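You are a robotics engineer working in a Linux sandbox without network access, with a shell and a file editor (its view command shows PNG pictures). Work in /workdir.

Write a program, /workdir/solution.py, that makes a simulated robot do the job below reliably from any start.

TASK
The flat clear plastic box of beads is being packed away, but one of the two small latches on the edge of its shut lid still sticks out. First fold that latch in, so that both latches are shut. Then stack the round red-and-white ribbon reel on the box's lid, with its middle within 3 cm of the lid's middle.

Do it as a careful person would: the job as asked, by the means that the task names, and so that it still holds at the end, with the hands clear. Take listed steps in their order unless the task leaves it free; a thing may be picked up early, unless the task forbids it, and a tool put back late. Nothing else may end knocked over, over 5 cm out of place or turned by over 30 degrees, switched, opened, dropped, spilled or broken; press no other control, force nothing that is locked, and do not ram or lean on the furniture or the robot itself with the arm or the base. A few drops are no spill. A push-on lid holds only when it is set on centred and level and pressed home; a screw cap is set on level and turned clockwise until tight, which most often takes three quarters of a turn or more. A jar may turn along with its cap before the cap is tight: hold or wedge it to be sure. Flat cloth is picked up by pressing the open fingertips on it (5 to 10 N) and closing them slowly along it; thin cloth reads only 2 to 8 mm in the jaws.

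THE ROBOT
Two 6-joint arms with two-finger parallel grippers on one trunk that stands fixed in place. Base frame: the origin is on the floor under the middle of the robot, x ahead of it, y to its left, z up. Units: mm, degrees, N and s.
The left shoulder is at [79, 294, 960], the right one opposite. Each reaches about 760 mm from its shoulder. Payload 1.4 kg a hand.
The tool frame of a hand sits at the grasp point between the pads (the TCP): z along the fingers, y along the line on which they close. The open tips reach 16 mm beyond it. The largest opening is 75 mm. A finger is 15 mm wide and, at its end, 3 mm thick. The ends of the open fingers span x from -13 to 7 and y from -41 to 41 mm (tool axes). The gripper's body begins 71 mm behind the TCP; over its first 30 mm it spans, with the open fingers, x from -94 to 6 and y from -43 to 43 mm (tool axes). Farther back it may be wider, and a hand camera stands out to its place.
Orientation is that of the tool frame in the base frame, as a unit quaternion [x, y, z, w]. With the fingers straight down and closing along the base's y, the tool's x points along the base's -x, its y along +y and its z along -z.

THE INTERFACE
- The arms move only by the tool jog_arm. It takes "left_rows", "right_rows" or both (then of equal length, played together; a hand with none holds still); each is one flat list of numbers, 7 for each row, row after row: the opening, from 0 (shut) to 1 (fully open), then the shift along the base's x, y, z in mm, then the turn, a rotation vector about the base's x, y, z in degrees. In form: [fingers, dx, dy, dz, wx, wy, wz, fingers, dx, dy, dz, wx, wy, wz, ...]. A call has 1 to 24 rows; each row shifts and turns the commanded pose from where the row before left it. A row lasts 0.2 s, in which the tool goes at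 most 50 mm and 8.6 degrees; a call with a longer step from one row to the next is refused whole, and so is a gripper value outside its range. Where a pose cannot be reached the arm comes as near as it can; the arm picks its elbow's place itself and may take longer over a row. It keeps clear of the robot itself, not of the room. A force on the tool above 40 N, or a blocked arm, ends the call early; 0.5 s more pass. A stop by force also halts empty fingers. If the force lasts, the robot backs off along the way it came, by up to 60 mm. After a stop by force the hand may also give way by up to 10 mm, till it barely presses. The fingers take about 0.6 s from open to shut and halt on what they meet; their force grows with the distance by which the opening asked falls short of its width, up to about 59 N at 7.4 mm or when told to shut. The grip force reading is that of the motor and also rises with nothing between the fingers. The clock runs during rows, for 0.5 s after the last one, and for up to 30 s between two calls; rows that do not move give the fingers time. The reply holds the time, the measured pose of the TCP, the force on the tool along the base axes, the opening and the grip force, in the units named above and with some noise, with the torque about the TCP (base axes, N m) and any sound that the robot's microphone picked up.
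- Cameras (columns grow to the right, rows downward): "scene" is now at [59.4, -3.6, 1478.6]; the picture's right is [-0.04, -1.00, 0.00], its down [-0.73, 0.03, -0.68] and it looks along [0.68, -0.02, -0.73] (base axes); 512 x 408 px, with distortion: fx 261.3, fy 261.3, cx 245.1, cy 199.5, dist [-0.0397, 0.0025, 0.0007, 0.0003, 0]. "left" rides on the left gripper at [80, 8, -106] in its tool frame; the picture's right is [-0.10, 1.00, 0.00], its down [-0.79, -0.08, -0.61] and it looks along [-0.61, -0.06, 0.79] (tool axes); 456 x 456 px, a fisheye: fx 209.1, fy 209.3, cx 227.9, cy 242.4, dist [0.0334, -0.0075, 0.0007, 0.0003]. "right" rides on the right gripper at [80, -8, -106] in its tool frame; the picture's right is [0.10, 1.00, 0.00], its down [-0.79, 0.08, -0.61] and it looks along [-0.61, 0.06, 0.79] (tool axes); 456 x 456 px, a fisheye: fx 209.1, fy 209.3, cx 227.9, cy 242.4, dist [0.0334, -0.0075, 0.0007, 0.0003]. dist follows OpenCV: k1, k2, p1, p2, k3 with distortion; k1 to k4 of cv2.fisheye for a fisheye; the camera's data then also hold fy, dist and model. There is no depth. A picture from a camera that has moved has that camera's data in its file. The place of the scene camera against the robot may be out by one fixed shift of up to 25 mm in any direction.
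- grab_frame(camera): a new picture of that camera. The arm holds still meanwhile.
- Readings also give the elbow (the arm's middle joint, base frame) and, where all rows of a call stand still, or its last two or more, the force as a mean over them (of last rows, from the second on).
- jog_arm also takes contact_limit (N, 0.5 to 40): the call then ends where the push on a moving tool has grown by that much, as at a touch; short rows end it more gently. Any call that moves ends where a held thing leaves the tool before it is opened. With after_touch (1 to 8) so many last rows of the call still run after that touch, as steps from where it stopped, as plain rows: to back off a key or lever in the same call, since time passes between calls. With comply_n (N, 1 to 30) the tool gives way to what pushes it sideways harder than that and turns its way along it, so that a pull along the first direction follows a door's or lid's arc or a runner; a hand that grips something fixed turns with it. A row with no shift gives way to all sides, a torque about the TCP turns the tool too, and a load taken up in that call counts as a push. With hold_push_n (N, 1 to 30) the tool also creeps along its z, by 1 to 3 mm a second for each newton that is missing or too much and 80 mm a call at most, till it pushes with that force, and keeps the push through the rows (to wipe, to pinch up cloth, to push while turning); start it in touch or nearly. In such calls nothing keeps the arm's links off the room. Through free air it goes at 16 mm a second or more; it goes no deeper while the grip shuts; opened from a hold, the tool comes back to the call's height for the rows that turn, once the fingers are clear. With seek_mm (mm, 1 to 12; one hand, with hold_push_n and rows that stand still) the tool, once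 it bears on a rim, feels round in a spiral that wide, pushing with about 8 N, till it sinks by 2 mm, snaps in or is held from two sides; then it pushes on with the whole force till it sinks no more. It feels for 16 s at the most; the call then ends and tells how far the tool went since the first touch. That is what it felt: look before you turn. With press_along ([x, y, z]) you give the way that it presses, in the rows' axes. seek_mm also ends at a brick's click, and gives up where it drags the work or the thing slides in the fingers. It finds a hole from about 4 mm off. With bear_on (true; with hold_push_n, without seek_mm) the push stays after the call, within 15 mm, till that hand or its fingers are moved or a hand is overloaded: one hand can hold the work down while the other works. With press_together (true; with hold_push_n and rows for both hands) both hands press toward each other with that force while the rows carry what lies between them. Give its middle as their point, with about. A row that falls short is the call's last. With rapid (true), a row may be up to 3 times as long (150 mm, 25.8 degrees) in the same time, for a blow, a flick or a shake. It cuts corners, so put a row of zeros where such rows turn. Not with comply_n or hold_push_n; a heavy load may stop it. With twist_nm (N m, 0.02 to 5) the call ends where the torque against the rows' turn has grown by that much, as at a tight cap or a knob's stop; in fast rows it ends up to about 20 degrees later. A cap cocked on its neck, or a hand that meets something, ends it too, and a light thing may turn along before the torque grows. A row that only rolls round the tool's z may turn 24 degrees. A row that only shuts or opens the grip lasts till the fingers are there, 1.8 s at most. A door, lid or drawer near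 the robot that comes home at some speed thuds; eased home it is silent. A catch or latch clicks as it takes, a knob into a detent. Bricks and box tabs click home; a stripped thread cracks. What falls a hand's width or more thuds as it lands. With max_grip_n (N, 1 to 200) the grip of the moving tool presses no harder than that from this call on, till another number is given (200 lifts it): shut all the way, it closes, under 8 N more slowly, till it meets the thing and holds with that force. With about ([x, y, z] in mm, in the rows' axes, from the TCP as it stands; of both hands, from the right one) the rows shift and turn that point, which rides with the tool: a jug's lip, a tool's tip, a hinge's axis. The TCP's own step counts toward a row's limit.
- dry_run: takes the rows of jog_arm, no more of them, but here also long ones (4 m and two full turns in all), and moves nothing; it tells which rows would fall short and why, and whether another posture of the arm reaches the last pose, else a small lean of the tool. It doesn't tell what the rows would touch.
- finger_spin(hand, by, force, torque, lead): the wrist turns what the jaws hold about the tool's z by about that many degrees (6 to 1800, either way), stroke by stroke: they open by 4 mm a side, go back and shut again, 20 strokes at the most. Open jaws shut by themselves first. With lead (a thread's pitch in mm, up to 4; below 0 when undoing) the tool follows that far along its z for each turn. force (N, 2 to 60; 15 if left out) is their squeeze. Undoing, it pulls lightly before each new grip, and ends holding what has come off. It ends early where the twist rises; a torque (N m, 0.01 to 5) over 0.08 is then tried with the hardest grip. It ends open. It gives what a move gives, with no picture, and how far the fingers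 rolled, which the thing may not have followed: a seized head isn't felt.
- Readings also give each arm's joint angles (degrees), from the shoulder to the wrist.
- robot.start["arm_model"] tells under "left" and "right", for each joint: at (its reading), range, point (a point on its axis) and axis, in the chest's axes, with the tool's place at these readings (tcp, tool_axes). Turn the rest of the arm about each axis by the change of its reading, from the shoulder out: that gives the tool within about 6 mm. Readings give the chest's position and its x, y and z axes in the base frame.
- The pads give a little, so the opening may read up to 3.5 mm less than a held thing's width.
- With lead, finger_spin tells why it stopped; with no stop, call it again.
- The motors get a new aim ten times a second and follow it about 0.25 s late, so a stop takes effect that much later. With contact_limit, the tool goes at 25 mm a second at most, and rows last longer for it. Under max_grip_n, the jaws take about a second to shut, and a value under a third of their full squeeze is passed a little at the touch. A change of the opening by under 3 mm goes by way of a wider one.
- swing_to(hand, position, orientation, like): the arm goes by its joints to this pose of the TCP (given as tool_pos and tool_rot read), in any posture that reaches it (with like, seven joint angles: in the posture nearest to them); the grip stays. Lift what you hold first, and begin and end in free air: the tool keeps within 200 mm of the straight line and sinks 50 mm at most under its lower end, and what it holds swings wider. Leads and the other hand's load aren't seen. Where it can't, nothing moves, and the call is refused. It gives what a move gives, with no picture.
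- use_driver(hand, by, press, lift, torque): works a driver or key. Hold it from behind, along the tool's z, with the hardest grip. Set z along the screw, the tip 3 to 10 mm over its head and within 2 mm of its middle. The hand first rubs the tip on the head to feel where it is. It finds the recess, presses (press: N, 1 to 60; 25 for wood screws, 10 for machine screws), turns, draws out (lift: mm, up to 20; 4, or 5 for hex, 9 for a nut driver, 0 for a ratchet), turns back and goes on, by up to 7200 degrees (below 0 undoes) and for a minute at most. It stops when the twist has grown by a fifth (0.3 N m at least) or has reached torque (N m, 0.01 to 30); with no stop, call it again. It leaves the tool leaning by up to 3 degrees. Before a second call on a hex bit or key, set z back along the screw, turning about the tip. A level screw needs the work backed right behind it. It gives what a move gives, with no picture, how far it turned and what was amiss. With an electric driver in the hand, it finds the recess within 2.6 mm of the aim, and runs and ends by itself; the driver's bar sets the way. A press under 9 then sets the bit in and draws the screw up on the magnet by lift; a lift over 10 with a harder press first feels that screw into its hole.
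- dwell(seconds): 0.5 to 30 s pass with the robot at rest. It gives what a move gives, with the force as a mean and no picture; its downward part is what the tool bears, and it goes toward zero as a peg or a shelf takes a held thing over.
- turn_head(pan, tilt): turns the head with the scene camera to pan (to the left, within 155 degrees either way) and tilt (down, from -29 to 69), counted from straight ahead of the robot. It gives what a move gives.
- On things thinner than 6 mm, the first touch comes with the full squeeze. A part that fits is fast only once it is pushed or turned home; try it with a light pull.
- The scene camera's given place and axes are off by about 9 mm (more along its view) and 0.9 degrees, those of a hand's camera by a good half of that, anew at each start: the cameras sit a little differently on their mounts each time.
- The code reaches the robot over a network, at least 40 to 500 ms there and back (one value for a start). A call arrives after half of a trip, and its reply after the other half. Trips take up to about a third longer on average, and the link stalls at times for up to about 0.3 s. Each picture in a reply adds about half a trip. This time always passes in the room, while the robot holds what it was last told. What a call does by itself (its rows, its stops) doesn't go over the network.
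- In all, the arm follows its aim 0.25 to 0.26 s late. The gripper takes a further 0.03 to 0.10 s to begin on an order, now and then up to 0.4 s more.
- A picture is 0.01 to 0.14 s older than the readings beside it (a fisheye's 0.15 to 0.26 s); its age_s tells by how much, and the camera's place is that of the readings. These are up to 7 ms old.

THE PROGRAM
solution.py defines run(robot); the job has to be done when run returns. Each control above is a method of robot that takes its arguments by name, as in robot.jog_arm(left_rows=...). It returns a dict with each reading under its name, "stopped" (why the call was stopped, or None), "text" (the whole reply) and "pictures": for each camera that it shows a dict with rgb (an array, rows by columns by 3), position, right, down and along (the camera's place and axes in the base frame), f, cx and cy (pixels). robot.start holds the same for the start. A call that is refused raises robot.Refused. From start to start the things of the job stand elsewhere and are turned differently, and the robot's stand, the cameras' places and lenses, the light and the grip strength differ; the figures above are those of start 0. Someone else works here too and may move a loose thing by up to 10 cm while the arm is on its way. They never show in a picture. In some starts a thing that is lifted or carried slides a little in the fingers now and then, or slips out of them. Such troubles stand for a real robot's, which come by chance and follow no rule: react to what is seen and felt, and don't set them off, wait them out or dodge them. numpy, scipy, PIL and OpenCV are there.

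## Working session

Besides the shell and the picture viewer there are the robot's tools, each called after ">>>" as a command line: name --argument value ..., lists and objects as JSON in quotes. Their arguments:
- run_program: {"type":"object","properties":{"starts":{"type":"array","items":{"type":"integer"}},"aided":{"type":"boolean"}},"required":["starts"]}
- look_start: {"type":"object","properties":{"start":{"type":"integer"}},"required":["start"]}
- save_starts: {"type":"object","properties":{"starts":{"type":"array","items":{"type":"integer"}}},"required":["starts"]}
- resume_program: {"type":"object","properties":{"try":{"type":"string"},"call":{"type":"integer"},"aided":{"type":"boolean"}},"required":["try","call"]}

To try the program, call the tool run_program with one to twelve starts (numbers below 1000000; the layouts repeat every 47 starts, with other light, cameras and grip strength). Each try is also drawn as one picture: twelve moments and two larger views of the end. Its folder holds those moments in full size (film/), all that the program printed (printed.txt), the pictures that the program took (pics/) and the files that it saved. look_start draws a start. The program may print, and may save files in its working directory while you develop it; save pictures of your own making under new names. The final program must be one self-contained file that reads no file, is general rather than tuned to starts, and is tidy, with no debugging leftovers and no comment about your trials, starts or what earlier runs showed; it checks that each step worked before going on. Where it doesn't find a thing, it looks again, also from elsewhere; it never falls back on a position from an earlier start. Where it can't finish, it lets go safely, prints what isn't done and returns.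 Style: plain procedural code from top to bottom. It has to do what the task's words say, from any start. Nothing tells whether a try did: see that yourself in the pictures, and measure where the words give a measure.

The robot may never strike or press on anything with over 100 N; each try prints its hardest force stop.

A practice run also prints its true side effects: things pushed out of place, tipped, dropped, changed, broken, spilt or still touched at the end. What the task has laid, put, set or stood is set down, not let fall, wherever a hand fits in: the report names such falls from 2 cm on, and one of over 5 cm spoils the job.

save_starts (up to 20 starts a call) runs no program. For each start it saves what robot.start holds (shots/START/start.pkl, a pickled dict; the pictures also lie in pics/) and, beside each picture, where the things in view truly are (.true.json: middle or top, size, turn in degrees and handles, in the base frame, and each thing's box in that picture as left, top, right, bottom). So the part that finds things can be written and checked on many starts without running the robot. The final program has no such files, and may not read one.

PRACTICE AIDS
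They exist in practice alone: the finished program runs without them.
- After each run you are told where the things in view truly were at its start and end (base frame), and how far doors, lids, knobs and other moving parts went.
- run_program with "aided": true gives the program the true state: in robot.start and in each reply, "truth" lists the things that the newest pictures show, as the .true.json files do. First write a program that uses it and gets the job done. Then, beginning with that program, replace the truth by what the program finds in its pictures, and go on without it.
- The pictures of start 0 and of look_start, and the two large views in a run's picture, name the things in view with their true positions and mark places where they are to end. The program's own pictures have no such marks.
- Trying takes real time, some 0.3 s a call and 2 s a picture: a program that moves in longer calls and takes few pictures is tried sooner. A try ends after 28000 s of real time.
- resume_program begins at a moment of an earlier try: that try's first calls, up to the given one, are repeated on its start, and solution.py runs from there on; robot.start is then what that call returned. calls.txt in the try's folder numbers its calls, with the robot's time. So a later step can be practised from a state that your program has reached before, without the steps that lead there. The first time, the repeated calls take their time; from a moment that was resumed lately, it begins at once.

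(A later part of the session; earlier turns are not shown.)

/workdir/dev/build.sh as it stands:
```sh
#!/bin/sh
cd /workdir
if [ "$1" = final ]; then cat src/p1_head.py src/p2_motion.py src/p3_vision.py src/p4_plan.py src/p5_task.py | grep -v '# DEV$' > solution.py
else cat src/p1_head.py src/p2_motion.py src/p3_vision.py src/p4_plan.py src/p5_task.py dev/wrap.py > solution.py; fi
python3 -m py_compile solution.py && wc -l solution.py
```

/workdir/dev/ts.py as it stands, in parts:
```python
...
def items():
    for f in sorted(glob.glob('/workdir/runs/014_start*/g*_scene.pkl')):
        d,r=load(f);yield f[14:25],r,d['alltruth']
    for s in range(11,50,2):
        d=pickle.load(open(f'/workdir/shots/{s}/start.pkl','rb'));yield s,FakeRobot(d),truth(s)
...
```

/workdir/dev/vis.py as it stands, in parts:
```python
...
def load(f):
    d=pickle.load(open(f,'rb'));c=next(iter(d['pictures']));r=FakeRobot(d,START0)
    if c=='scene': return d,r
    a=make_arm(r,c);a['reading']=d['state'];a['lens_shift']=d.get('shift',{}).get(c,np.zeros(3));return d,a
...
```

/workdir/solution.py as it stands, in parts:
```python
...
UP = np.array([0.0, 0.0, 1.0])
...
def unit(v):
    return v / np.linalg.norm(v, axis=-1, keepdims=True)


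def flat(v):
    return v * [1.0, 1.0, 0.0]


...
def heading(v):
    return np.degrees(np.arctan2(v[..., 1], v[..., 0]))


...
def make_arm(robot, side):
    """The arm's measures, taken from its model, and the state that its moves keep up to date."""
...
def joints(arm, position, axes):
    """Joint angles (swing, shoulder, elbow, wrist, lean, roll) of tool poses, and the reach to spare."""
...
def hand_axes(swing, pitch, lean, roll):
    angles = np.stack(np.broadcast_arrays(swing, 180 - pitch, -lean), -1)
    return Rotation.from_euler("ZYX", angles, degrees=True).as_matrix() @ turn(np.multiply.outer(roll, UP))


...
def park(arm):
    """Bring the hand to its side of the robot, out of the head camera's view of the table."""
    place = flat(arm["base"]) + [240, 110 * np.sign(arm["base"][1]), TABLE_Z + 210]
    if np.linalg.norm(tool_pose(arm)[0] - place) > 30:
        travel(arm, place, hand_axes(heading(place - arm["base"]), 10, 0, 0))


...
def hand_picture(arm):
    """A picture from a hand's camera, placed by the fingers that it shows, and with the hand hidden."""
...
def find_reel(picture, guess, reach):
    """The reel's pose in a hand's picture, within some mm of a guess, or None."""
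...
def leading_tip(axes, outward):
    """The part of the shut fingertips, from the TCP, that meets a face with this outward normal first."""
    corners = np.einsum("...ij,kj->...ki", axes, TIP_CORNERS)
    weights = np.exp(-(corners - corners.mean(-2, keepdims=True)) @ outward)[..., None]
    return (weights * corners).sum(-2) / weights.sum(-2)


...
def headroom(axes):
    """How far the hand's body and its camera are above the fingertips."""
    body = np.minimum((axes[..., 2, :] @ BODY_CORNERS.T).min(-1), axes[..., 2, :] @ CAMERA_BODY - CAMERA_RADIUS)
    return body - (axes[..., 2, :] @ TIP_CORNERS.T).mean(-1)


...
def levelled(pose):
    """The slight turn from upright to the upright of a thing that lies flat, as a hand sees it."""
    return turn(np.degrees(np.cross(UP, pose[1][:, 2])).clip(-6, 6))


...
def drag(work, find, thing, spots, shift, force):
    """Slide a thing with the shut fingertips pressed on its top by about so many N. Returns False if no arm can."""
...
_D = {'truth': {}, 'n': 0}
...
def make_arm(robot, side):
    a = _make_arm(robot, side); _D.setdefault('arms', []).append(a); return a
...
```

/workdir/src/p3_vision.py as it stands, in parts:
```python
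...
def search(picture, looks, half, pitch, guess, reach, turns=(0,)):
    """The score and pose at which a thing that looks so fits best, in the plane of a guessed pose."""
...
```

```bash
cd /workdir && sed -n '/STACK/,$p' runs/031_start1035/dev.log | sed 's/stack_reel>//; s/slide_reel>//' | cut -c1-220; grep LENS runs/031_start1035/dev.log
```

```text
STACK False [-179.6  148.2    0. ]
  carry inf left [10. 10.] [ 0. -0. -0.]
DRAG [-115.9  -31.1    0. ] [-28.5  15.2  13.8] 106.76367963660073 left [ 10.2  63.8 -76.3]
25 53.9 l drag>reach_out>travel [659.8, 73.9, 859.2] F [-4.1, 2.7, 0.6] o 0.1 43.3 | -0.0 [543.0, 149.0, 760.0] 131.0 [726.0, 4.0, 758.0] 0
26 55.8 l drag>reach_out>travel [690.8, 15.0, 847.6] F [3.1, -1.6, 0.6] o 0.1 43.4 | -0.0 [543.0, 149.0, 760.0] 131.0 [726.0, 4.0, 758.0] 0
27 GRAB left drag>look>hand_picture
  reel score 0.80 rest 0.01 [725.1  -2.9 772.4] [-1.7 -1.1] [ 7.1 -2.9  6.4]
  again [-31.5  12.3  13.1] 120.70276950946213 [ -6.2  70.7 -70.4]
28 59.9 l drag [692.8, 10.3, 813.2] F [12.0, -5.1, -0.7] o 0.1 42.7 | -0.0 [543.0, 149.0, 760.0] 131.0 [726.0, 4.0, 758.0] 0
29 GRAB left drag>look>hand_picture
  reel score 0.75 rest 0.01 [724.2  -2.5 771.6] [-1.6 -1.4] [-1.   0.5 -0.8]
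30 63.9 l drag [692.6, 9.9, 784.1] F [-4.4, 3.6, 3.4] o 0.1 43.3 | -0.0 [543.0, 149.0, 760.0] 131.0 [726.0, 4.0, 758.0] 0
  landed [-0.   0.1 -0.6]
31 68.0 l drag [572.5, -16.8, 768.6] F [7.4, -5.0, -3.1] o 0.1 43.2 | -0.0 [543.0, 149.0, 760.0] 131.0 [729.0, 3.0, 758.0] 0
32 69.3 l drag [576.2, -22.3, 775.2] F [-4.2, 3.7, 0.1] o 0.1 42.7 | -0.0 [543.0, 149.0, 760.0] 131.0 [729.0, 3.0, 758.0] 0
  missed [0.5 1.1 9.5]
33 70.8 l drag [576.2, -20.3, 801.9] F [0.1, -1.0, -2.4] o 0.1 42.8 | -0.0 [543.0, 149.0, 760.0] 131.0 [729.0, 3.0, 758.0] 0
34 71.9 l survey>park>travel [576.3, -19.9, 848.3] F [1.0, -1.9, -3.3] o 0.1 43.3 | -0.0 [543.0, 149.0, 760.0] 131.0 [729.0, 3.0, 758.0] 0
35 76.4 l survey>park>travel [300.6, 410.7, 960.9] F [0.7, -1.0, -0.6] o 0.1 43.7 | -0.0 [543.0, 149.0, 760.0] 131.0 [729.0, 3.0, 758.0] 0
36 GRAB scene survey
SURVEY reel 0.67 box 0.63 [721.   0. 766.] [538.4 148.2 773. ] 130
STACK False [-182.6  148.2    0. ]
  carry inf left [10. 10.] [ 0. -0. -0.]
DRAG [-115.9  -31.1    0. ] [-30.4  11.8  13.6] 108.12840314185154 left [  3.8 -65.5 -75.4]
37 83.6 l drag>reach_out>travel [689.5, 21.2, 851.6] F [-14.5, 6.8, 0.5] o 0.1 43.2 | -0.0 [543.0, 149.0, 760.0] 131.0 [729.0, 3.0, 758.0] 0
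38 84.7 l drag>reach_out>travel [689.6, 11.8, 849.5] F [-7.6, 3.4, 0.6] o 0.1 43.6 | -0.0 [543.0, 149.0, 760.0] 131.0 [729.0, 3.0, 758.0] 0
39 GRAB left drag>look>hand_picture
  reel score 0.75 rest 0.01 [726.8  -0.2 770.4] [-1.4 -1.1] [ 5.8 -0.2  4.4]
  again [-30.   15.7  13.1] 120.85872543292953 [ -6.2 -70.7 -70.4]
40 88.6 l drag [696.9, 15.9, 820.9] F [0.7, -1.0, 1.4] o 0.1 43.0 | -0.0 [543.0, 149.0, 760.0] 131.0 [729.0, 3.0, 758.0] 0
41 GRAB left drag>look>hand_picture
  reel score 0.76 rest 0.01 [728.1   2.6 770.4] [-1.5 -1.1] [1.3 2.9 0.1]
42 92.3 l drag [697.4, 19.0, 781.3] F [-7.4, 2.3, 2.4] o 0.1 43.0 | -0.0 [543.0, 149.0, 760.0] 131.0 [729.0, 3.0, 758.0] 0
  landed [-0.7  0.7 -2.3]
43 96.6 l drag [576.9, -7.6, 765.4] F [4.6, -1.3, -2.1] o 0.1 43.0 | -0.0 [543.0, 149.0, 760.0] 131.0 [731.0, 2.0, 758.0] 0
44 97.9 l drag [582.1, -15.5, 774.5] F [-1.3, 1.2, 0.0] o 0.1 42.8 | -0.0 [543.0, 149.0, 760.0] 131.0 [731.0, 2.0, 758.0] 0
  missed [0.1 2.8 9.1]
45 99.4 l drag [580.5, -14.0, 801.5] F [0.5, 0.6, -3.0] o 0.1 43.2 | -0.0 [543.0, 149.0, 760.0] 131.0 [731.0, 2.0, 758.0] 0
46 100.5 l survey>park>travel [579.4, -13.4, 847.9] F [4.3, -0.8, -3.3] o 0.1 42.8 | -0.0 [543.0, 149.0, 760.0] 131.0 [731.0, 2.0, 758.0] 0
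47 105.0 l survey>park>travel [301.8, 411.5, 962.0] F [3.3, 0.3, 1.3] o 0.1 43.0 | -0.0 [543.0, 149.0, 760.0] 131.0 [731.0, 2.0, 758.0] 0
48 GRAB scene survey
SURVEY reel 0.64 box 0.62 [724.   0. 766.] [538.4 148.2 773. ] 130
STACK False [-185.6  148.2    0. ]
  carry inf left [10. 10.] [ 0. -0. -0.]
DRAG [-115.9  -31.1    0. ] [-31.1  11.8  14.8] 112.43675854142931 left [-48.   60.8 -63.3]
49 111.7 l drag>reach_out>travel [693.0, 11.4, 851.9] F [0.8, 0.0, 1.1] o 0.1 42.8 | -0.0 [543.0, 149.0, 760.0] 131.0 [731.0, 2.0, 758.0] 0
50 GRAB left drag>look>hand_picture
  reel score 0.76 rest 0.03 [732.   -4.1 773.6] [-2.2 -1.1] [ 8.  -4.1  7.6]
  again [-31.3  12.9  14.5] 120.65223017056708 [-44.7  64.4 -62.1]
51 115.2 l drag [701.4, 9.5, 826.4] F [1.5, -1.4, 1.4] o 0.1 43.3 | -0.0 [543.0, 149.0, 760.0] 131.0 [731.0, 2.0, 758.0] 0
52 GRAB left drag>look>hand_picture
  reel score 0.79 rest 0.03 [732.8  -1.3 773.4] [-2.4 -1. ] [ 0.8  2.8 -0.2]
53 119.1 l drag [700.9, 10.1, 785.3] F [-15.2, 5.8, 4.5] o 0.1 43.3 | -0.0 [543.0, 149.0, 760.0] 131.0 [731.0, 1.0, 758.0] 0
  landed [-0.6 -1.5 -2.6]
54 123.4 l drag [581.4, -16.0, 769.7] F [5.3, -3.3, -3.3] o 0.1 43.4 | -0.0 [543.0, 149.0, 760.0] 131.0 [731.0, 1.0, 758.0] 0
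55 124.7 l drag [582.3, -18.3, 772.7] F [-4.6, 3.0, -0.7] o 0.1 42.9 | -0.0 [543.0, 149.0, 760.0] 131.0 [731.0, 1.0, 758.0] 0
  missed [ 3.2 -1.2 15.2]
56 126.2 l drag [583.0, -19.1, 802.7] F [4.1, -1.9, -2.5] o 0.1 43.9 | -0.0 [543.0, 149.0, 760.0] 131.0 [731.0, 1.0, 758.0] 0
57 127.3 l survey>park>travel [583.0, -18.7, 849.9] F [0.8, -0.1, -3.5] o 0.1 43.0 | -0.0 [543.0, 149.0, 760.0] 131.0 [731.0, 1.0, 758.0] 0
58 131.8 l survey>park>travel [300.9, 411.9, 961.5] F [1.9, 0.2, 0.8] o 0.1 42.9 | -0.0 [543.0, 149.0, 760.0] 131.0 [731.0, 1.0, 758.0] 0
59 GRAB scene survey
SURVEY reel 0.64 box 0.62 [724.   0. 766.] [538.4 148.2 773. ] 130
LENS [ 2.7 -0.9  2.1] 0.5169755
LENS [ 2.7  1.5 -1.4] 0.19775862
```

```bash
cd /workdir && cat > /tmp/drags.py <<'E'
import glob,re,numpy as np
n=lambda l:[float(x) for x in re.findall(r'-?\d+\.?\d*(?:e-?\d+)?|inf',l)]
rows=[]
for f in sorted(glob.glob('runs/*/dev.log')):
    L=open(f).read().split('\n')
    for i,l in enumerate(L):
        if l.startswith('DRAG'):
            v=n(l)
            if len(v)<10: continue
            shift=np.array(v[:2]); ax=v[-3:]; off=v[3:6]; tr=[]; reel=False; landed=False
            for m in L[i+1:]:
                if m.startswith(('SURVEY','DRAG','PUSH')): break
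                if m.startswith('  again') and len(n(m))>=7: ax=n(m)[-3:]; off=n(m)[:3]
                if m.startswith('  landed'): landed=True
                if m[:1].isdigit() and '|' in m:
                    reel|='slide_reel' in m
                    b=re.findall(r'\[([^\]]*)\]',m.split('|')[1])
                    if len(b)==2: tr.append([n(x) for x in b])
            if not tr or not landed: continue
            tr=np.array(tr)[:,int(reel)]
            mv=tr[-1,:2]-tr[0,:2]
            rows.append((abs(ax[1]),f[5:-8],'reel' if reel else 'box',ax,off,round(float(mv@shift/(shift@shift)),2),round(float(np.linalg.norm(shift))),tr[0,:2]))
rows.sort(key=lambda r:r[0])
print(len(rows))
for r in rows:
    if r[2]=='reel' and (r[0]>25 or r[5]<.7): print(*r[1:])
print('box'); 
for r in rows:
    if r[2]=='box': print(r[3],r[5],end='; ')
E
python3 /tmp/drags.py; ls dev; python3 - <<'E'
import pickle,sys,numpy as np
sys.path.insert(0,'/workdir')
import solution as S
class R: start=pickle.load(open('/workdir/shots/1/start.pkl','rb'))
a=S.make_arm(R,'left'); print({k:v for k,v in a.items() if k in('base','hip','upper','fore','neck','hand')})
for p in (30,35,40,45,50,55,60):
    o=[]
    for lean,roll in ((0,0),(0,20),(0,40),(0,60),(0,90),(0,110),(20,20),(20,-20),(20,110),(20,-110),(35,110),(35,-110)):
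        ax=S.hand_axes(0,p,lean,roll); t=S.leading_tip(ax,S.UP)
        d=np.arange(550,800.)
        pos=a['base']*[1,1,0]+np.outer(d,[1,0,0])+[0,0,770]-t
        sp=S.joints(a,pos,ax[None].repeat(len(d),0))[1]
        o.append('%d/%d: %d h%d y%d'%(lean,roll,d[sp>9].max(),S.headroom(ax),100*abs(ax[2,1])))
    print(p,' | '.join(o))
E
```

```text
13
029_start182 reel [0.0, -0.0, -100.0] [0.5, 1.4, 16.0] 0.16 150 [435. 113.]
029_start153 reel [2.3, -8.4, -99.6] [-1.4, 0.3, 16.0] 0.21 90 [520. -52.]
029_start153 reel [4.5, 16.8, -98.5] [-1.5, -1.2, 15.9] 0.17 60 [545. -45.]
025_start185 reel [3.3, -42.9, -90.3] [-16.9, -3.1, 15.3] 0.98 150 [ 688. -201.]
026_start165 reel [7.9, -57.3, -81.6] [-17.8, -7.4, 14.4] 0.92 60 [693. -94.]
031_start1035 reel [-44.7, 64.4, -62.1] [-31.3, 12.9, 14.5] 0.0 120 [731.   2.]
031_start1035 reel [-6.2, 70.7, -70.4] [-31.5, 12.3, 13.1] -0.02 120 [726.   4.]
031_start1035 reel [-6.2, -70.7, -70.4] [-30.0, 15.7, 13.1] -0.01 120 [729.   3.]
box
build.sh
cam.py
collect.py
ed.py
fing.py
fing2.py
inject.py
kin.py
latch.pkl
lg.sh
lib0.py
mont.py
pushfit.py
ref.pkl
simpush.py
sol_020.py
src_016
src_026
src_027
summ.py
summ2.py
t.py
t1.py
t2.py
t3.py
tb.py
tb2.sh
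tbox.py
tf.py
theld.py
tlatch.py
tr.py
tr2.py
treel.py
ts.py
tsurv.py
vis.py
wrap.py
{'base': array([ 60.1, 299.9, 960. ]), 'hip': np.float64(20.03521899056759), 'upper': np.float64(263.94217169675636), 'fore': np.float64(252.274235703926), 'neck': np.float64(74.09364), 'hand': array([ 43.69059,   0.     , 166.29438])}
30 0/0: 608 h53 y0 | 0/20: 610 h55 y17 | 0/40: 617 h59 y32 | 0/60: 628 h55 y43 | 0/90: 650 h53 y49 | 0/110: 663 h38 y46 | 20/20: 595 h49 y44 | 20/-20: 605 h40 y10 | 20/110: 640 h12 y36 | 20/-110: 668 h45 y57 | 35/110: 609 h-12 y29 | 35/-110: 656 h32 y63
35 0/0: 630 h40 y0 | 0/20: 632 h43 y19 | 0/40: 638 h52 y36 | 0/60: 649 h48 y49 | 0/90: 670 h46 y57 | 0/110: 682 h29 y53 | 20/20: 616 h45 y45 | 20/-20: 627 h28 y6 | 20/110: 657 h4 y44 | 20/-110: 687 h39 y63 | 35/110: 624 h-18 y37 | 35/-110: 674 h27 y69
40 0/0: 651 h27 y0 | 0/20: 653 h31 y21 | 0/40: 659 h40 y41 | 0/60: 669 h41 y55 | 0/90: 688 h39 y64 | 0/110: 699 h19 y60 | 20/20: 636 h32 y46 | 20/-20: 647 h17 y2 | 20/110: 673 h-4 y51 | 20/-110: 704 h32 y69 | 35/110: 638 h-25 y45 | 35/-110: 691 h21 y75
45 0/0: 671 h14 y0 | 0/20: 673 h18 y24 | 0/40: 678 h28 y45 | 0/60: 687 h33 y61 | 0/90: 704 h31 y70 | 0/110: 715 h9 y66 | 20/20: 655 h19 y46 | 20/-20: 667 h5 y1 | 20/110: 687 h-12 y58 | 20/-110: 719 h24 y74 | 35/110: 650 h-31 y52 | 35/-110: 706 h15 y80
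50 0/0: 690 h1 y0 | 0/20: 692 h5 y26 | 0/40: 696 h16 y49 | 0/60: 704 h25 y66 | 0/90: 719 h22 y76 | 0/110: 728 h0 y71 | 20/20: 673 h6 y46 | 20/-20: 686 h-6 y5 | 20/110: 699 h-19 y64 | 20/-110: 732 h13 y79 | 35/110: 661 h-37 y59 | 35/-110: 719 h9 y84
55 0/0: 708 h-12 y0 | 0/20: 709 h-8 y28 | 0/40: 713 h3 y52 | 0/60: 719 h17 y70 | 0/90: 732 h14 y81 | 0/110: 739 h-9 y76 | 20/20: 689 h-7 y46 | 20/-20: 702 h-18 y9 | 20/110: 709 h-27 y70 | 20/-110: 743 h1 y83 | 35/110: 671 h-43 y65 | 35/-110: 729 h2 y88
60 0/0: 723 h-26 y0 | 0/20: 724 h-21 y29 | 0/40: 727 h-9 y55 | 0/60: 732 h9 y75 | 0/90: 742 h6 y86 | 0/110: 748 h-19 y81 | 20/20: 704 h-20 y45 | 20/-20: 717 h-30 y13 | 20/110: 717 h-35 y75 | 20/-110: 751 h-9 y87 | 35/110: 678 h-49 y71 | 35/-110: 736 h-6 y91
```

```bash
cd /workdir && ls -d runs/*_start{1,48,95,142,189} 2>/dev/null; grep -H -A1 '^DRAG' runs/*/dev.log | grep DRAG | grep -v '02[89]_' | cut -c6-170 | sed 's/\/dev.log//' | head -90
```

```text
runs/014_start1
runs/016_start1
runs/020_start1
021_start43:DRAG [0. 0. 0.] [-60.  15.   0.] 12 42.62964193714785 [0. 0. 0.]
021_start43:DRAG [0. 0. 0.] [-60.  15.   0.] 25 41.29553861729278 [0. 0. 0.]
021_start43:DRAG [-70.   0.   0.] [-60. -20.   0.] 14 25.563958217185753 [-27.4  64.4   0. ]
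021_start43:DRAG [-70.   0.   0.] [60. 20.  0.] 25 37.33336685748895 [-31.8  62.4   0. ]
022_start30:DRAG [0. 0. 0.] [-80.  15.   0.] 34.935018096457675 18.70049299031626 [0. 0. 0.]
022_start30:DRAG [0. 0. 0.] [ 80. -15.   0.] 41.07292428484967 28.946309930070544 [0. 0. 0.]
022_start30:DRAG [-60.   0.   0.] [-80.   0.   0.] 67.88562254657548 52.06251928098057 [49.4 34.   0. ]
022_start30:DRAG [-60.   0.   0.] [  0. -70.   0.] 54.73068363840737 49.33047770958054 [47.9 36.1  0. ]
022_start39:DRAG [0. 0. 0.] [-80.  15.   0.] 30.89239426514282 12.776514970138523 [0. 0. 0.]
022_start39:DRAG [0. 0. 0.] [ 80. -15.   0.] 36.990861562185685 22.998931620593183 [0. 0. 0.]
022_start39:DRAG [-60.   0.   0.] [-80.   0.   0.] 56.941746645897304 33.12690024859921 [32.7 50.3  0. ]
022_start39:DRAG [-60.   0.   0.] [  0. -70.   0.] 44.570270010070566 27.999846416790085 [22.  55.8  0. ]
022_start43:DRAG [0. 0. 0.] [-80.  15.   0.] 47.53677105802098 43.58085465068851 [0. 0. 0.]
022_start43:DRAG [0. 0. 0.] [ 80. -15.   0.] 53.874982371223744 62.53897252083802 [0. 0. 0.]
022_start43:DRAG [-60.   0.   0.] [-80.   0.   0.] 50.594563380697565 23.287417973376183 [-27.2  53.5   0. ]
022_start43:DRAG [-60.   0.   0.] [  0. -70.   0.] 41.57950700254753 23.055068873695163 [-34.   49.4   0. ]
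023_start114:DRAG [-52.  30.   0.] [-0. -0.  0.] 40.15844418914182 right [ -4.3 -44.9 -89.3]
023_start115:DRAG [-144.9   38.8    0. ] [-23.   -6.8   0. ] 39.180494421252206 right [  3.3  42.9 -90.3]
023_start115:DRAG [-103.9   60.     0. ] [-22.2  -9.1   0. ] 58.236770140150895 right [-44.4  46.9 -76.3]
023_start124:DRAG [-86.9  23.3   0. ] [-11.1  -4.6   0. ] 36.13462470877984 right [  3.3 -42.9 -90.3]
023_start128:DRAG [-106.1  106.1    0. ] [-0. -0.  0.] 26.10608717839148 right [  0.9 -35.2 -93.6]
023_start128:DRAG [-75.  129.9   0. ] [-0. -0.  0.] 5.210559662220075 right [   0.   -0. -100.]
023_start137:DRAG [-80.    1.4  -0. ] [-40.    0.7   0. ] 29.922694595870848 left [  3.3 -42.9 -90.3]
023_start137:DRAG [-144.9   38.8    0. ] [-11.6  -3.    0. ] 36.75852058585049 right [  3.3  42.9 -90.3]
023_start140:DRAG [-103.9   60.     0. ] [-11.8  -2.2   0. ] 40.530116968802815 right [ -4.3 -44.9 -89.3]
023_start140:DRAG [-86.9  23.3   0. ] [-0. -0.  0.] 18.182203371350546 right [  6.7 -25.  -96.6]
023_start99:DRAG [-52.  30.   0.] [-10.8  -5.2   0. ] 52.00077015702925 right [  5.7  50.2 -86.3]
024_start161:DRAG [-52.  30.   0.] [-0. -0.  0.] 38.256758998611204 right [  3.3  42.9 -90.3]
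024_start170:DRAG [-52. -30.   0.] [-23.2  -6.3   0. ] 37.468351348475295 right [  3.3  42.9 -90.3]
024_start170:DRAG [-52. -30.   0.] [-23.2  -6.2   0. ] 40.460649699055196 right [ -4.3 -44.9 -89.3]
024_start170:DRAG [-52. -30.   0.] [-11.6  -3.1   0. ] 51.47617818143935 right [  5.7  50.2 -86.3]
024_start172:DRAG [-52. -30.   0.] [-22.   -9.6   0. ] 50.78750166836826 right [  5.7  50.2 -86.3]
024_start173:DRAG [-52.  30.   0.] [-0. -0.  0.] 22.789595150129536 right [  4.5 -33.9 -94. ]
024_start187:DRAG [-84.9  84.9   0. ] [-11.8  -2.2   0. ] 37.478153390358834 right [  3.3 -42.9 -90.3]
024_start187:DRAG [-86.9  23.3   0. ] [-0. -0.  0.] 25.252188376317488 right [  0.9 -35.2 -93.6]
025_start150:DRAG [-52.  30.   0.] [-2.8 -1.9 15.8] 22.5879834282889 right [ -1.4  27.2 -96.2]
025_start185:DRAG [-144.9   38.8    0. ] [-5.8 -0.5 15.3] 40.4372405809744 right [ -4.3 -44.9 -89.3]
025_start185:DRAG [-30.  52.   0.] [-0.8  1.3 16. ] 7.387556225254766 right [   0.   -0. -100.]
026_start165:DRAG [-52. -30.   0.] [-28.5  -8.7  15.3] 54.8136641783082 right [ -4.3 -44.9 -89.3]
031_start1035:DRAG [-115.9  -31.1    0. ] [-28.5  15.2  13.8] 106.76367963660073 left [ 10.2  63.8 -76.3]
031_start1035:DRAG [-115.9  -31.1    0. ] [-30.4  11.8  13.6] 108.12840314185154 left [  3.8 -65.5 -75.4]
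031_start1035:DRAG [-115.9  -31.1    0. ] [-31.1  11.8  14.8] 112.43675854142931 left [-48.   60.8 -63.3]
```

```bash
cd /workdir && sed -n '/STACK\|carry\|slide/,$p' runs/020_start1/dev.log | cut -c1-230 | head -50; grep -h -i 'slide\b\|^SLIDE\|^PRESS\|^  press' runs/0[12]*/dev.log | grep -v '^[0-9]' | head -20
```

```text
STACK False [-175.4  144.9    0. ]
  carry inf left [10. 10.] [ 0. -0. -0.]
SLIDE [-115.9  -31.1    0. ] [-21.9   9.9   0. ] 60.858450544502645 left
24 45.1 l stack_reel>slide_reel>reach_out>travel [677.2, 43.9, 851.5] F [-8.5, 4.8, 0.9] o 0.1 39.9 | 0.1 [543.0, 149.0, 760.0] 131.0 [726.0, 4.0, 758.0] 0
25 46.3 l stack_reel>slide_reel>reach_out>travel [687.2, 16.6, 849.8] F [-7.8, 5.1, -0.4] o 0.1 39.8 | 0.1 [543.0, 149.0, 760.0] 131.0 [726.0, 4.0, 758.0] 0
26 GRAB left stack_reel>slide_reel>hand_picture
  reel score 0.77 rest 0.01 [728.6  -1.9 772. ] [-2.4 -0.9] [-1.1  0.7  0.1]
27 48.2 l stack_reel>slide_reel [690.8, 14.0, 821.4] F [11.6, -4.4, -1.3] o 0.1 40.0 | 0.1 [543.0, 149.0, 760.0] 131.0 [726.0, 4.0, 758.0] 0
28 GRAB left stack_reel>slide_reel>hand_picture
  reel score 0.78 rest 0.01 [726.7  -1.7 765.7] [-2.3 -0.8] [ 0.7 -2.1 -3.4]
29 50.0 l stack_reel>slide_reel [691.8, 12.0, 786.6] F [-0.4, 0.5, 1.5] o 0.1 39.7 | 0.1 [543.0, 149.0, 760.0] 131.0 [726.0, 4.0, 758.0] 0
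30 51.2 l stack_reel>slide_reel [697.5, 12.4, 784.2] F [3.9, -2.3, 2.3] o 0.1 40.0 | 0.1 [543.0, 149.0, 760.0] 131.0 [730.0, 2.0, 758.0] 0
31 56.0 l stack_reel>slide_reel [590.5, -24.1, 784.1] F [6.4, -4.1, -1.2] o 0.1 40.5 | 0.1 [543.0, 149.0, 760.0] 131.0 [625.0, -30.0, 758.0] 0
32 57.6 l stack_reel>slide_reel [581.9, -20.2, 784.1] F [6.5, -2.6, -1.4] o 0.1 39.8 | 0.1 [543.0, 149.0, 760.0] 131.0 [617.0, -27.0, 758.0] 0
33 58.9 l stack_reel>slide_reel [581.3, -17.7, 809.2] F [-0.5, 0.5, -1.8] o 0.1 40.0 | 0.1 [543.0, 149.0, 760.0] 131.0 [617.0, -26.0, 758.0] 0
34 59.9 l stack_reel>survey>park>travel [579.7, -16.4, 844.9] F [-4.2, 2.9, -1.7] o 0.1 40.1 | 0.1 [543.0, 149.0, 760.0] 131.0 [617.0, -26.0, 758.0] 0
35 64.9 l stack_reel>survey>park>travel [298.8, 409.7, 959.7] F [3.3, 0.5, 0.6] o 0.1 39.7 | 0.1 [543.0, 149.0, 760.0] 131.0 [617.0, -26.0, 758.0] 0
36 GRAB scene stack_reel>survey
SURVEY reel 0.64 box 0.68 [610. -27. 766.] [542.6 147.9 773. ] 130
STACK False [-67.4 174.9   0. ]
  carry 9.814377914256829 left [47.5 47.5] [ 0. -0. -0.]
37 68.9 l stack_reel>carry_reel>reach_out>travel [503.6, 157.2, 861.2] F [-1.0, 0.8, 1.6] o 74.8 0.1 | 0.1 [543.0, 149.0, 760.0] 131.0 [617.0, -26.0, 758.0] 0
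38 GRAB left stack_reel>carry_reel>hand_picture
  box score 0.61 [9.7 1.  0. ]
  box share 0.96 [548.7 150.  776.4] [ 1.9 -0.9 -0.9]
39 71.9 l stack_reel>carry_reel>travel [585.7, -9.9, 837.3] F [-6.5, 3.7, 1.6] o 74.8 0.2 | 0.1 [543.0, 149.0, 760.0] 131.0 [617.0, -26.0, 758.0] 0
40 GRAB left stack_reel>carry_reel>hand_picture
  reel score 0.83 rest 0.07 [619.3 -30.8 768.8] [-1.8 -1. ] [-10.    7.1   9. ]
  carry 7.7120015212941295 [48.6 47.8] [ 0. -0. -0.]
41 74.1 l stack_reel>carry_reel>grip_reel>move_exactly [593.0, -15.8, 793.3] F [-4.3, 3.1, 1.7] o 74.8 0.1 | 0.1 [543.0, 149.0, 760.0] 131.0 [617.0, -26.0, 758.0] 0
42 GRAB left stack_reel>carry_reel>grip_reel>hand_picture
  reel score 0.86 rest 0.14 [620.7 -32.5 769.1] [-2.8 -1. ] [-14.    9.1   6.3]
43 75.8 l stack_reel>carry_reel>grip_reel>move_exactly [594.1, -18.9, 769.1] F [-9.2, 7.3, 3.6] o 74.8 0.0 | 0.1 [543.0, 149.0, 760.0] 131.0 [617.0, -26.0, 758.0] 0
44 76.6 l stack_reel>carry_reel>grip_reel>move_exactly [598.1, -17.8, 770.7] F [-8.8, 4.6, 2.2] o 74.8 0.0 | 0.1 [543.0, 149.0, 760.0] 131.0 [617.0, -26.0, 758.0] 0
45 77.8 l stack_reel>carry_reel>grip_reel>move_exactly [616.3, -31.2, 771.3] F [-8.3, 5.6, 2.4] o 74.8 0.1 | 0.1 [543.0, 149.0, 760.0] 131.0 [617.0, -26.0, 758.0] 0
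46 79.2 l stack_reel>carry_reel>grip_reel>set_grip [616.7, -31.4, 771.5] F [-7.1, 4.4, 2.1] o 71.0 20.6 | 0.1 [543.0, 149.0, 760.0] 131.0 [617.0, -28.0, 758.0] 0
47 80.7 l stack_reel>carry_reel>move_exactly [616.4, -31.2, 808.7] F [4.6, -2.1, -3.3] o 71.0 20.3 | 0.1 [543.0, 149.0, 760.0] 131.0 [616.0, -27.0, 794.0] 1
48 83.6 l stack_reel>carry_reel [544.9, 151.8, 814.6] F [5.8, -2.4, -0.7] o 71.0 19.8 | 0.1 [543.0, 149.0, 760.0] 131.0 [543.0, 152.0, 802.0] 1
49 GRAB left stack_reel>carry_reel>hand_picture
  box score 0.71 [-3.8  4.7  0.1]
50 86.1 l stack_reel>carry_reel [544.2, 154.2, 792.4] F [-1.9, 0.0, 5.6] o 71.0 20.5 | 0.1 [543.0, 149.0, 760.0] 131.0 [543.0, 155.0, 781.0] 0
  set down [ 3.5 -1.7 -2.7]
51 87.7 l stack_reel>carry_reel>let_go>set_grip [544.4, 154.2, 793.0] F [-0.3, 0.7, 1.1] o 74.8 0.0 | 0.1 [543.0, 149.0, 760.0] 131.0 [543.0, 155.0, 781.0] 0
52 89.8 l stack_reel>carry_reel>let_go [530.5, 158.5, 837.3] F [-1.5, 0.8, -4.2] o 74.8 0.1 | 0.0 [543.0, 149.0, 760.0] 131.0 [543.0, 155.0, 781.0] 0
53 90.6 l stack_reel>survey>park>travel [531.2, 159.0, 850.6] F [-0.9, 0.7, -2.3] o 74.8 0.2 | 0.0 [543.0, 149.0, 760.0] 131.0 [543.0, 155.0, 781.0] 0
54 93.8 l stack_reel>survey>park>travel [301.7, 409.6, 961.9] F [1.4, 0.1, -1.0] o 74.8 0.0 | 0.0 [543.0, 149.0, 760.0] 131.0 [543.0, 155.0, 781.0] 0
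55 GRAB scene stack_reel>survey
SURVEY reel 0.57 box 0.65 [556. 156. 766.] [542.6 147.9 773. ] 130
STACK True [ 3.5 -3.  -0. ]
SLIDE [-1.1 27.2 -0. ] [-0.  0.  0.] 10.473634127355801 left
  pressed [ 2.5  0.1 -0.7]
SLIDE [  -0. -200.    0.] [-0.  0.  0.] 76.77366491041208 right
SLIDE [-115.9  -31.1    0. ] [-21.9   9.9   0. ] 60.858450544502645 left
```

```bash
cd /workdir && python3 - <<'E'
import json,glob,numpy as np
o=[]
for s in range(47):
    T={}
    for f in glob.glob('shots/%d/pics/*.true.json'%s):
        d=json.load(open(f))
        for t in (d if isinstance(d,list) else d.get('things',d.get('truth',[]))): T[t['name']]=t
    if 'ribbon reel' not in T or 'bead box' not in T: print(s,'missing'); continue
    r=np.array(T['ribbon reel']['centre'][:2]);b=np.array(T['bead box']['centre'][:2])
    o.append((round(min(np.hypot(*(r-[60,300])),np.hypot(*(r-[60,-300])))),s,r,b))
for x in sorted(o,key=lambda x:-x[0])[:20]: print(*x)
E
```

```text
729 1 [726.   4.] [543. 149.]
686 31 [687. -22.] [476. 183.]
671 29 [ 723. -195.] [540. 165.]
669 5 [665. -15.] [547. 236.]
667 21 [ 702. -118.] [608. 185.]
666 24 [693. -94.] [567. 130.]
658 46 [ 706. -174.] [736.  71.]
654 26 [672. -68.] [587. 161.]
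653 8 [673. -75.] [572. 190.]
648 43 [ 686. -134.] [690. 112.]
644 25 [ 704. -291.] [569. 167.]
643 20 [ 696. -204.] [728.  -2.]
640 4 [632. -12.] [660. 164.]
636 44 [ 688. -201.] [670.  95.]
624 30 [638. -66.] [608. 170.]
619 0 [ 664. -164.] [540. 129.]
599 34 [ 658. -268.] [672. 117.]
598 10 [599. -42.] [687. 148.]
585 32 [609. -97.] [620. 154.]
570 38 [ 613. -162.] [647.  56.]
```

```bash
cd /workdir && cat > /tmp/drags2.py <<'E'
import glob,re,numpy as np,pickle,os
from scipy.spatial.transform import Rotation as R
n=lambda l:[float(x) for x in re.findall(r'-?\d+\.?\d*(?:e-?\d+)?|inf',l)]
rows=[]
for f in sorted(glob.glob('runs/*/dev.log')):
    L=open(f).read().split('\n'); d=os.path.dirname(f)
    for i,l in enumerate(L):
        if l.startswith(('DRAG','SLIDE')):
            tr=[];reel=False;g=None;tp=[]
            for m in L[i+1:]:
                if m.startswith(('SURVEY','DRAG','PUSH','SLIDE')) or 'survey' in m: break
                if ' GRAB ' in m: g=m.split(); tr=[];tp=[]
                if m[:1].isdigit() and '|' in m:
                    reel|='slide_reel' in m
                    b=re.findall(r'\[([^\]]*)\]',m.split('|')[-1])
                    if len(b)==2: tr.append([n(x) for x in b]); tp.append(n(re.search(r'\[([^\]]*)\]',m)[1]))
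            if len(tr)<3 or not g: continue
            try: st=pickle.load(open('%s/g%03d_%s.pkl'%(d,int(g[0]),g[2]),'rb'))['state']
            except Exception as e: continue
            ax=R.from_quat(st[g[2]+'_tool_rot']).as_matrix()[2]
            tr=np.array(tr)[:,int(reel)];tp=np.array(tp)
            mv=tr[-1,:2]-tr[0,:2]; sh=tp[-1,:2]-tp[0,:2]
            rows.append((abs(ax[1]),d[5:],'reel' if reel else 'box',(100*ax).round(),round(float(mv@sh/(sh@sh)),2),round(float(np.linalg.norm(sh)))))
rows.sort(key=lambda r:r[0])
for r in rows:
    if r[0]>.4 or abs(r[3][0])>20: print(*r[1:])
# moves by someone
for f in sorted(glob.glob('runs/02[0-7]*/dev.log')):
    p=None
    for m in open(f):
        if m[:1].isdigit() and '|' in m:
            b=re.findall(r'\[([^\]]*)\]',m.split('|')[-1])
            if len(b)==2:
                q=np.array(n(b[1])); t=np.array(n(re.search(r'\[([^\]]*)\]',m)[1]))
                if p is not None and np.linalg.norm(q-p)>20 and q[2]<760 and p[2]<760 and t[2]>800 and 'travel' in m:
                    D=lambda r:round(min(np.hypot(*(r[:2]-[60,300])),np.hypot(*(r[:2]-[60,-300]))))
                    print(f[5:17],p[:2],q[:2],D(p),D(q),end='; ')
                p=q
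E
python3 /tmp/drags2.py
```

```text
022_start39 box [  6. -42. -91.] 0.83 57
022_start30 box [  3.  42. -90.] 0.97 76
024_start170 reel [  3.  42. -90.] -0.15 45
025_start185 reel [  3. -43. -90.] 0.97 152
024_start161 reel [  3.  43. -90.] 0.19 64
024_start187 reel [  3. -43. -90.] 0.97 117
023_start124 reel [  3. -43. -90.] 0.95 92
023_start137 box [  3. -43. -90.] 0.71 80
022_start39 box [  4.  43. -90.] 0.74 64
023_start137 reel [  3.  43. -90.] 0.98 153
023_start114 reel [ -4. -44. -90.] 0.78 63
023_start140 reel [ -4. -45. -89.] 0.97 120
024_start170 reel [ -4. -46. -89.] -0.09 9
023_start115 reel [-44.  47. -76.] 0.98 120
023_start99 reel [  6.  50. -86.] 0.95 62
024_start172 reel [  5.  51. -86.] 0.89 64
024_start170 reel [  5.  51. -86.] 0.81 49
022_start43 box [ -2. -52. -85.] 0.78 69
021_start43 box [ -1. -52. -85.] 0.64 60
021_start43 box [ -2. -52. -85.] 0.22 51
021_start43 box [ -2.  53. -85.] 0.11 57
026_start165 reel [  7. -55. -83.] 0.95 59
022_start30 box [  0. -58. -81.] 0.65 55
022_start30 box [  2. -60. -80.] 0.76 66
031_start1035 reel [-45.  65. -61.] 0.0 121
022_start43 box [  3.  65. -76.] 0.02 58
020_start1 reel [ -5.  66. -75.] 0.99 114
031_start1035 reel [ -6.  70. -71.] -0.02 120
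031_start1035 reel [ -6. -71. -70.] -0.01 121
023_start115 [ 702. -100.] [703. -44.] 672 692; 026_start158 [500. -94.] [ 516. -181.] 486 471; 
```

```bash
cd /workdir && cat dev/inject.py | head -40; cat > dev/exp.py <<'E'

def _run(robot):
    global plan_press
    arms = [make_arm(robot, side) for side in ("left", "right")]
    work = {"robot": robot, "arms": arms}
    for arm in arms:
        park(arm); hand_picture(arm)
    arm = arms[1]; sign = -1
    for pitch, roll in [(45,0),(45,0),(50,20),(55,20),(55,-30),(50,40),(55,40),(55,-40),(50,-50),(50,50),(45,60),(35,90),(35,-90),(40,90),(40,-90),(45,90),(60,40)]:
        c = np.array(_D['truth']['ribbon reel']['centre']) + [0, 0, 8]
        ax = hand_axes(heading(c - arm['base']), pitch, 0, roll)
        inward = unit(flat(arm['base'] - c))
        plan_press = lambda *a, **k: (0, arm, ax, 15 * inward - leading_tip(ax, UP))
        shift = sign * 40 * np.cross(inward, UP)
        drag(work, find_reel, (c, np.eye(3)), [], shift, 3.5)
        e = np.array(_D['truth']['ribbon reel']['centre']) + [0, 0, 8]
        got = (e - c) @ shift / 1600
        print(pitch, roll, (ax[2] * 100).round(), 'h', round(float(headroom(ax))), 'got', round(got, 2))
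        if got > 0.5: sign = -sign
    park(arm)
E
dev/build.sh && cat dev/exp.py >> solution.py
```

```text
# ======== fault injection (development only)
_plan_carry = plan_carry
_todo = [10, 25, 41]
def plan_carry(arms, reel, box, margin=0):
    p = list(_plan_carry(arms, reel, box, margin))
    if margin == 0 and _todo:
        way = unit(flat(reel[0] - box[0])); d = _todo[0]
        p[4] = -way * ((BOX_HALF + d) / abs(way @ box[1])[:2]).min(); _log('INJECT', d)
    return tuple(p)
_grip_reel = grip_reel
def grip_reel(*a):
    ok = _grip_reel(*a)
    if ok and _todo: _todo.pop(0)
    return ok
def shut_latch(work):
    return survey(work) and inspect_latches(work) is not None
1094 solution.py
```

>>> run_program --starts '[1034]' --aided true

```text
start 1034: the program ran to its end; ended at 278 s after 162 calls; force stops 0; side effects: none; picture: runs/032_start1034/film.png
truly, at the start (base frame, mm): ribbon reel middle [664.0, -164.0, 758.0], turned 21.0 degrees; bead box middle [540.0, 129.0, 760.0], turned 146.0 degrees; bead box lid middle [540.0, 129.0, 772.0], turned to -0.0 degrees (shut 0.0, open 184.0)
truly, at the end (base frame, mm): left bead box latch middle [542.0, 43.0, 772.0], turned to 70.0 degrees (shut 0.0, open 70.0); ribbon reel middle [684.0, -149.0, 758.0], turned 20.0 degrees; bead box middle [540.0, 129.0, 760.0], turned 146.0 degrees; right bead box latch middle [461.0, 102.0, 767.0], turned to -0.0 degrees (shut 0.0, open 70.0); bead box lid middle [540.0, 129.0, 772.0], turned to -0.0 degrees (shut 0.0, open 184.0)
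truly, parts that move: bead box lid turns from 0 (shut) to 184 (open) degrees: -0 at the start, -0 to -0 on the way, -0 at the end; left bead box latch turns from 0 (shut) to 70 (open) degrees: 70 at the start, 70 to 70 on the way, 70 at the end; right bead box latch turns from 0 (shut) to 70 (open) degrees: -0 at the start, -0 to -0 on the way, -0 at the end
45 0 [-71.   0. -71.] h 15 got 0.01
45 0 [-71.   0. -71.] h 15 got 0.01
50 20 [-72.  26. -64.] h 5 got 0.0
55 20 [-77.  28. -57.] h -8 got 0.0
55 -30 [-71. -41. -57.] h -3 got -0.02
50 40 [-59.  49. -64.] h 16 got -0.05
55 40 [-63.  53. -57.] h 4 got -0.02
55 -40 [-63. -53. -57.] h 4 got -0.07
50 -50 [-49. -59. -64.] h 24 got -0.1
50 50 [-49.  59. -64.] h 24 got -0.02
45 60 [-35.  61. -71.] h 34 got 0.01
35 90 [ -0.  57. -82.] h 47 got 0.95
35 -90 [ -0. -57. -82.] h 47 got 1.01
40 90 [ -0.  64. -77.] h 39 got 0.99
40 -90 [ -0. -64. -77.] h 39 got 0.88
45 90 [ -0.  71. -71.] h 31 got -0.0
60 40 [-66.  56. -50.] h -9 got -0.05
```

```bash
cd /workdir && grep -v 'GRAB\|travel\|again' runs/032_start1034/dev.log | sed 's/_run>//; s/| 70.0 \[540.0, 129.0, 760.0\] 146.0//; s/ o 0.[0-9] [0-9.]*//' | cut -c1-130 | awk '/^DRAG/{n++} n==1||n==4||n==9||n==11||n==12||n==14||n==16'
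```

```text
DRAG [  8.8 -39.   -0. ] [-20.8  -4.7  16.3] 0 right [-70.7   0.  -70.7]
  reel score 0.76 rest 0.02 [ 664.7 -160.   766.1] [ 0.8 -2.1] [0.7 4.  0.1]
7 13.0 r drag [642.9, -163.8, 818.2] F [0.7, 0.1, 1.6]  [664.0, -164.0, 758.0] 0
  reel score 0.79 rest 0.04 [ 664.6 -160.7  765.5] [ 0.7 -2.2] [-0.1 -0.7 -0.7]
9 16.6 r drag [644.9, -165.9, 781.9] F [2.6, 2.0, 1.2]  [665.0, -164.0, 758.0] 0
  landed [ 1.2 -0.5  0.2]
10 18.6 r drag [657.5, -202.8, 780.7] F [-4.9, -0.3, 3.8]  [665.0, -164.0, 758.0] 0
11 19.6 r drag [642.6, -207.2, 766.5] F [4.3, 0.1, -1.1]  [665.0, -164.0, 758.0] 0
  missed [ 9.9  2.8 15.2]
12 20.9 r drag [642.0, -207.8, 794.4] F [5.4, 1.0, -3.4]  [665.0, -164.0, 758.0] 0
DRAG [  8.8 -39.   -0. ] [-23.2  -6.2  15. ] 0 right [-77.   28.  -57.4]
  reel score 0.78 rest 0.06 [ 667.7 -158.9  767.3] [ 0.9 -2.6] [1.7 5.1 1.3]
34 56.5 r drag [644.3, -164.5, 816.5] F [-0.8, -1.0, 3.2]  [666.0, -164.0, 758.0] 0
  reel score 0.72 rest 0.11 [ 666.6 -159.5  765.4] [ 1.1 -2.7] [-1.1 -0.7 -1.9]
36 60.9 r drag [646.9, -166.2, 780.5] F [-3.5, 0.1, 4.0]  [666.0, -164.0, 758.0] 0
  landed [ 3.6 -0.4  0.1]
37 62.9 r drag [654.8, -203.6, 779.4] F [0.3, 0.5, 1.7]  [666.0, -164.0, 758.0] 0
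38 63.7 r drag [650.8, -207.1, 775.2] F [4.6, 0.4, -3.3]  [666.0, -164.0, 758.0] 0
  missed [1.3 2.3 5.2]
39 65.0 r drag [651.1, -207.0, 802.9] F [0.3, 0.6, -2.8]  [666.0, -164.0, 758.0] 0
DRAG [  9.2 -38.9  -0. ] [-23.5  -1.6  15. ] 0 right [-49.2 -58.7 -64.3]
  reel score 0.74 rest 0.01 [ 666.6 -153.3  764.8] [ 0.5 -2.1] [-0.4  3.7 -1.2]
79 131.8 r drag [642.1, -153.3, 814.7] F [-4.8, -1.4, 2.9]  [667.0, -157.0, 758.0] 0
  reel score 0.77 rest 0.01 [ 666.9 -156.   762.9] [ 0.7 -2.3] [ 0.3 -2.6 -1.9]
81 135.6 r drag [645.8, -155.4, 778.6] F [0.0, 0.1, 2.5]  [667.0, -157.0, 758.0] 0
  landed [2.4 2.1 0.6]
82 137.6 r drag [654.9, -197.0, 775.1] F [3.2, 0.5, -0.7]  [667.0, -157.0, 758.0] 0
83 138.3 r drag [652.2, -194.5, 772.9] F [4.5, 0.2, -0.1]  [667.0, -153.0, 758.0] 0
  missed [ 0.3 -1.9  5.1]
84 139.7 r drag [652.0, -193.3, 800.3] F [3.0, -0.2, -5.3]  [667.0, -153.0, 758.0] 0
DRAG [  9.5 -38.9  -0. ] [-20.8  -9.9  15.1] 0 right [-35.4  61.2 -70.7]
  reel score 0.73 rest 0.03 [ 669.6 -147.7  768.1] [ 0.7 -2.4] [2.6 4.3 2.1]
97 162.1 r drag [649.5, -157.3, 817.2] F [0.3, -0.9, 2.7]  [667.0, -152.0, 758.0] 0
  reel score 0.78 rest 0.05 [ 670.  -148.6  767.1] [ 0.7 -2.4] [ 0.4 -0.9 -0.9]
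99 165.6 r drag [651.6, -157.8, 781.6] F [0.6, 1.4, 2.0]  [668.0, -152.0, 758.0] 0
  landed [ 2.4  0.7 -0.6]
100 167.3 r drag [661.6, -194.5, 780.4] F [-5.4, 0.5, 3.5]  [668.0, -152.0, 758.0] 0
101 168.3 r drag [655.9, -199.9, 775.3] F [2.9, 0.5, -1.1]  [668.0, -152.0, 758.0] 0
  missed [2.8 2.6 6.9]
102 169.7 r drag [654.8, -198.8, 802.9] F [-2.2, -0.6, -1.9]  [668.0, -152.0, 758.0] 0
DRAG [  9.5 -38.9  -0. ] [-21.4  -6.7  14.4] 0 right [ -0.   57.4 -81.9]
  reel score 0.77 rest 0.01 [ 670.8 -149.1  766.8] [ 0.7 -2. ] [2.8 2.9 0.8]
106 175.9 r drag [651.6, -155.7, 817.1] F [6.1, 0.0, 0.7]  [668.0, -152.0, 758.0] 0
  reel score 0.72 rest 0.02 [ 670.3 -149.5  765.9] [ 0.6 -2.1] [-0.5 -0.4 -0.9]
108 179.7 r drag [653.1, -154.3, 781.3] F [4.4, 1.3, 2.3]  [669.0, -152.0, 758.0] 0
  landed [4.2 2.  1.1]
109 181.5 r drag [659.8, -187.4, 779.0] F [-11.6, -1.0, 4.4]  [676.0, -179.0, 758.0] 0
110 182.4 r drag [661.9, -196.5, 779.3] F [-8.1, 0.8, 4.5]  [678.0, -189.0, 758.0] 0
  missed [-3.5  1.4  0.9]
111 183.8 r drag [663.0, -194.1, 807.9] F [7.8, 0.4, -4.3]  [677.0, -189.0, 758.0] 0
DRAG [  9.6 -38.8  -0. ] [-22.5  -7.1  13.7] 0 right [ -0.   64.3 -76.6]
  reel score 0.73 rest 0.01 [ 674.7 -149.3  766.1] [ 0.9 -2.4] [ 2.7 -0.3  0.1]
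126 214.3 r drag [654.4, -155.9, 816.1] F [0.9, 0.3, 2.1]  [672.0, -149.0, 758.0] 0
  reel score 0.73 rest 0.03 [ 675.9 -150.   766.8] [ 0.8 -2.2] [ 1.1 -0.6  0.8]
128 217.7 r drag [654.8, -155.8, 780.4] F [-5.3, -0.2, 2.9]  [673.0, -149.0, 758.0] 0
  landed [ 1.4  1.3 -0.2]
129 219.7 r drag [663.9, -187.1, 778.6] F [-10.5, 0.5, 4.9]  [683.0, -179.0, 758.0] 0
130 220.8 r drag [665.5, -196.4, 779.6] F [-1.0, 1.0, 0.8]  [684.0, -187.0, 758.0] 0
  missed [-2.5  0.5  1. ]
131 222.2 r drag [666.5, -195.9, 806.1] F [1.9, -0.4, -2.9]  [684.0, -187.0, 758.0] 0
DRAG [  9.3 -38.9  -0. ] [-23.6  -7.2  13. ] 0 right [ -0.   70.7 -70.7]
  reel score 0.71 rest 0.02 [ 683.  -150.8  764.7] [ 1.  -2.4] [ 3.   1.2 -1.3]
146 251.7 r drag [659.8, -156.9, 811.8] F [0.2, 0.5, 1.9]  [680.0, -152.0, 758.0] 0
  reel score 0.75 rest 0.04 [ 683.8 -151.6  767. ] [ 0.7 -2.5] [ 0.8 -0.9  2.3]
148 255.2 r drag [663.2, -157.1, 779.6] F [-6.4, 0.2, 4.1]  [684.0, -151.0, 758.0] 0
  landed [ 3.   1.7 -0.3]
149 257.2 r drag [671.9, -195.1, 778.2] F [-5.6, 0.6, 3.1]  [684.0, -151.0, 758.0] 0
150 258.0 r drag [672.3, -196.9, 779.5] F [6.4, 1.7, -2.4]  [684.0, -151.0, 758.0] 0
  missed [-2.8 -0.8  0.4]
151 259.3 r drag [672.0, -195.5, 804.5] F [-0.5, 0.0, -2.0]  [684.0, -151.0, 758.0] 0
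```

```bash
cd /workdir && python3 - <<'E'
import pickle
s=pickle.load(open('/workdir/shots/1/start.pkl','rb'))
m=s['arm_model']['left']; print(m['at'],m['range'])
E
cat > dev/exp.py <<'E'

def _run(robot):
    global plan_press
    arms = [make_arm(robot, side) for side in ("left", "right")]
    work = {"robot": robot, "arms": arms}
    for arm in arms:
        park(arm); hand_picture(arm)
    arm = arms[1]; sign = -1
    for k, (pitch, roll, rim) in enumerate([(40,115,28),(41,115,28),(42,115,28),(43,115,28),(44,115,28),(42,-115,28),(43,-115,28),(40,-115,31),(40,115,31),(40,115,33),(35,0,15),(40,0,15),(40,45,15)]):
        c = np.array(_D['truth']['ribbon reel']['centre']) + [0, 0, 8]
        inward = unit(flat(arm['base'] - c))
        def plan_press(*a, **kw):
            ax = (levelled(_D['pose']) if kw else np.eye(3)) @ hand_axes(heading(c - arm['base']), pitch, 0, roll)
            off = rim * inward - leading_tip(ax, UP)
            _D['spare'] = joints(arm, a[1] + off, ax)
            return 0, arm, ax, off
        def find(*a):
            _D['pose'] = find_reel(*a); return _D['pose']
        shift = sign * 40 * np.cross(inward, UP) if k else 50 * inward
        drag(work, find, (c, np.eye(3)), [], shift, 3.5)
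        e = np.array(_D['truth']['ribbon reel']['centre']) + [0, 0, 8]
        got = (e - c) @ shift / (shift @ shift)
        print(pitch, roll, rim, 'spare', _D['spare'][1].round(), 'roll', _D['spare'][0][5].round(), 'got', round(got, 2))
        if got > 0.5 and k: sign = -sign
    park(arm)
E
dev/build.sh && cat dev/exp.py >> solution.py
```

```text
[26.61, 8.13, 0.0, 90.95, 80.79, 89.51, 26.57] [[-148.0, 173.0], [-88.0, 118.0], [0.0, 0.0], [2.0, 175.0], [-88.0, 88.0], [2.0, 178.0], [-118.0, 118.0]]
1094 solution.py
```

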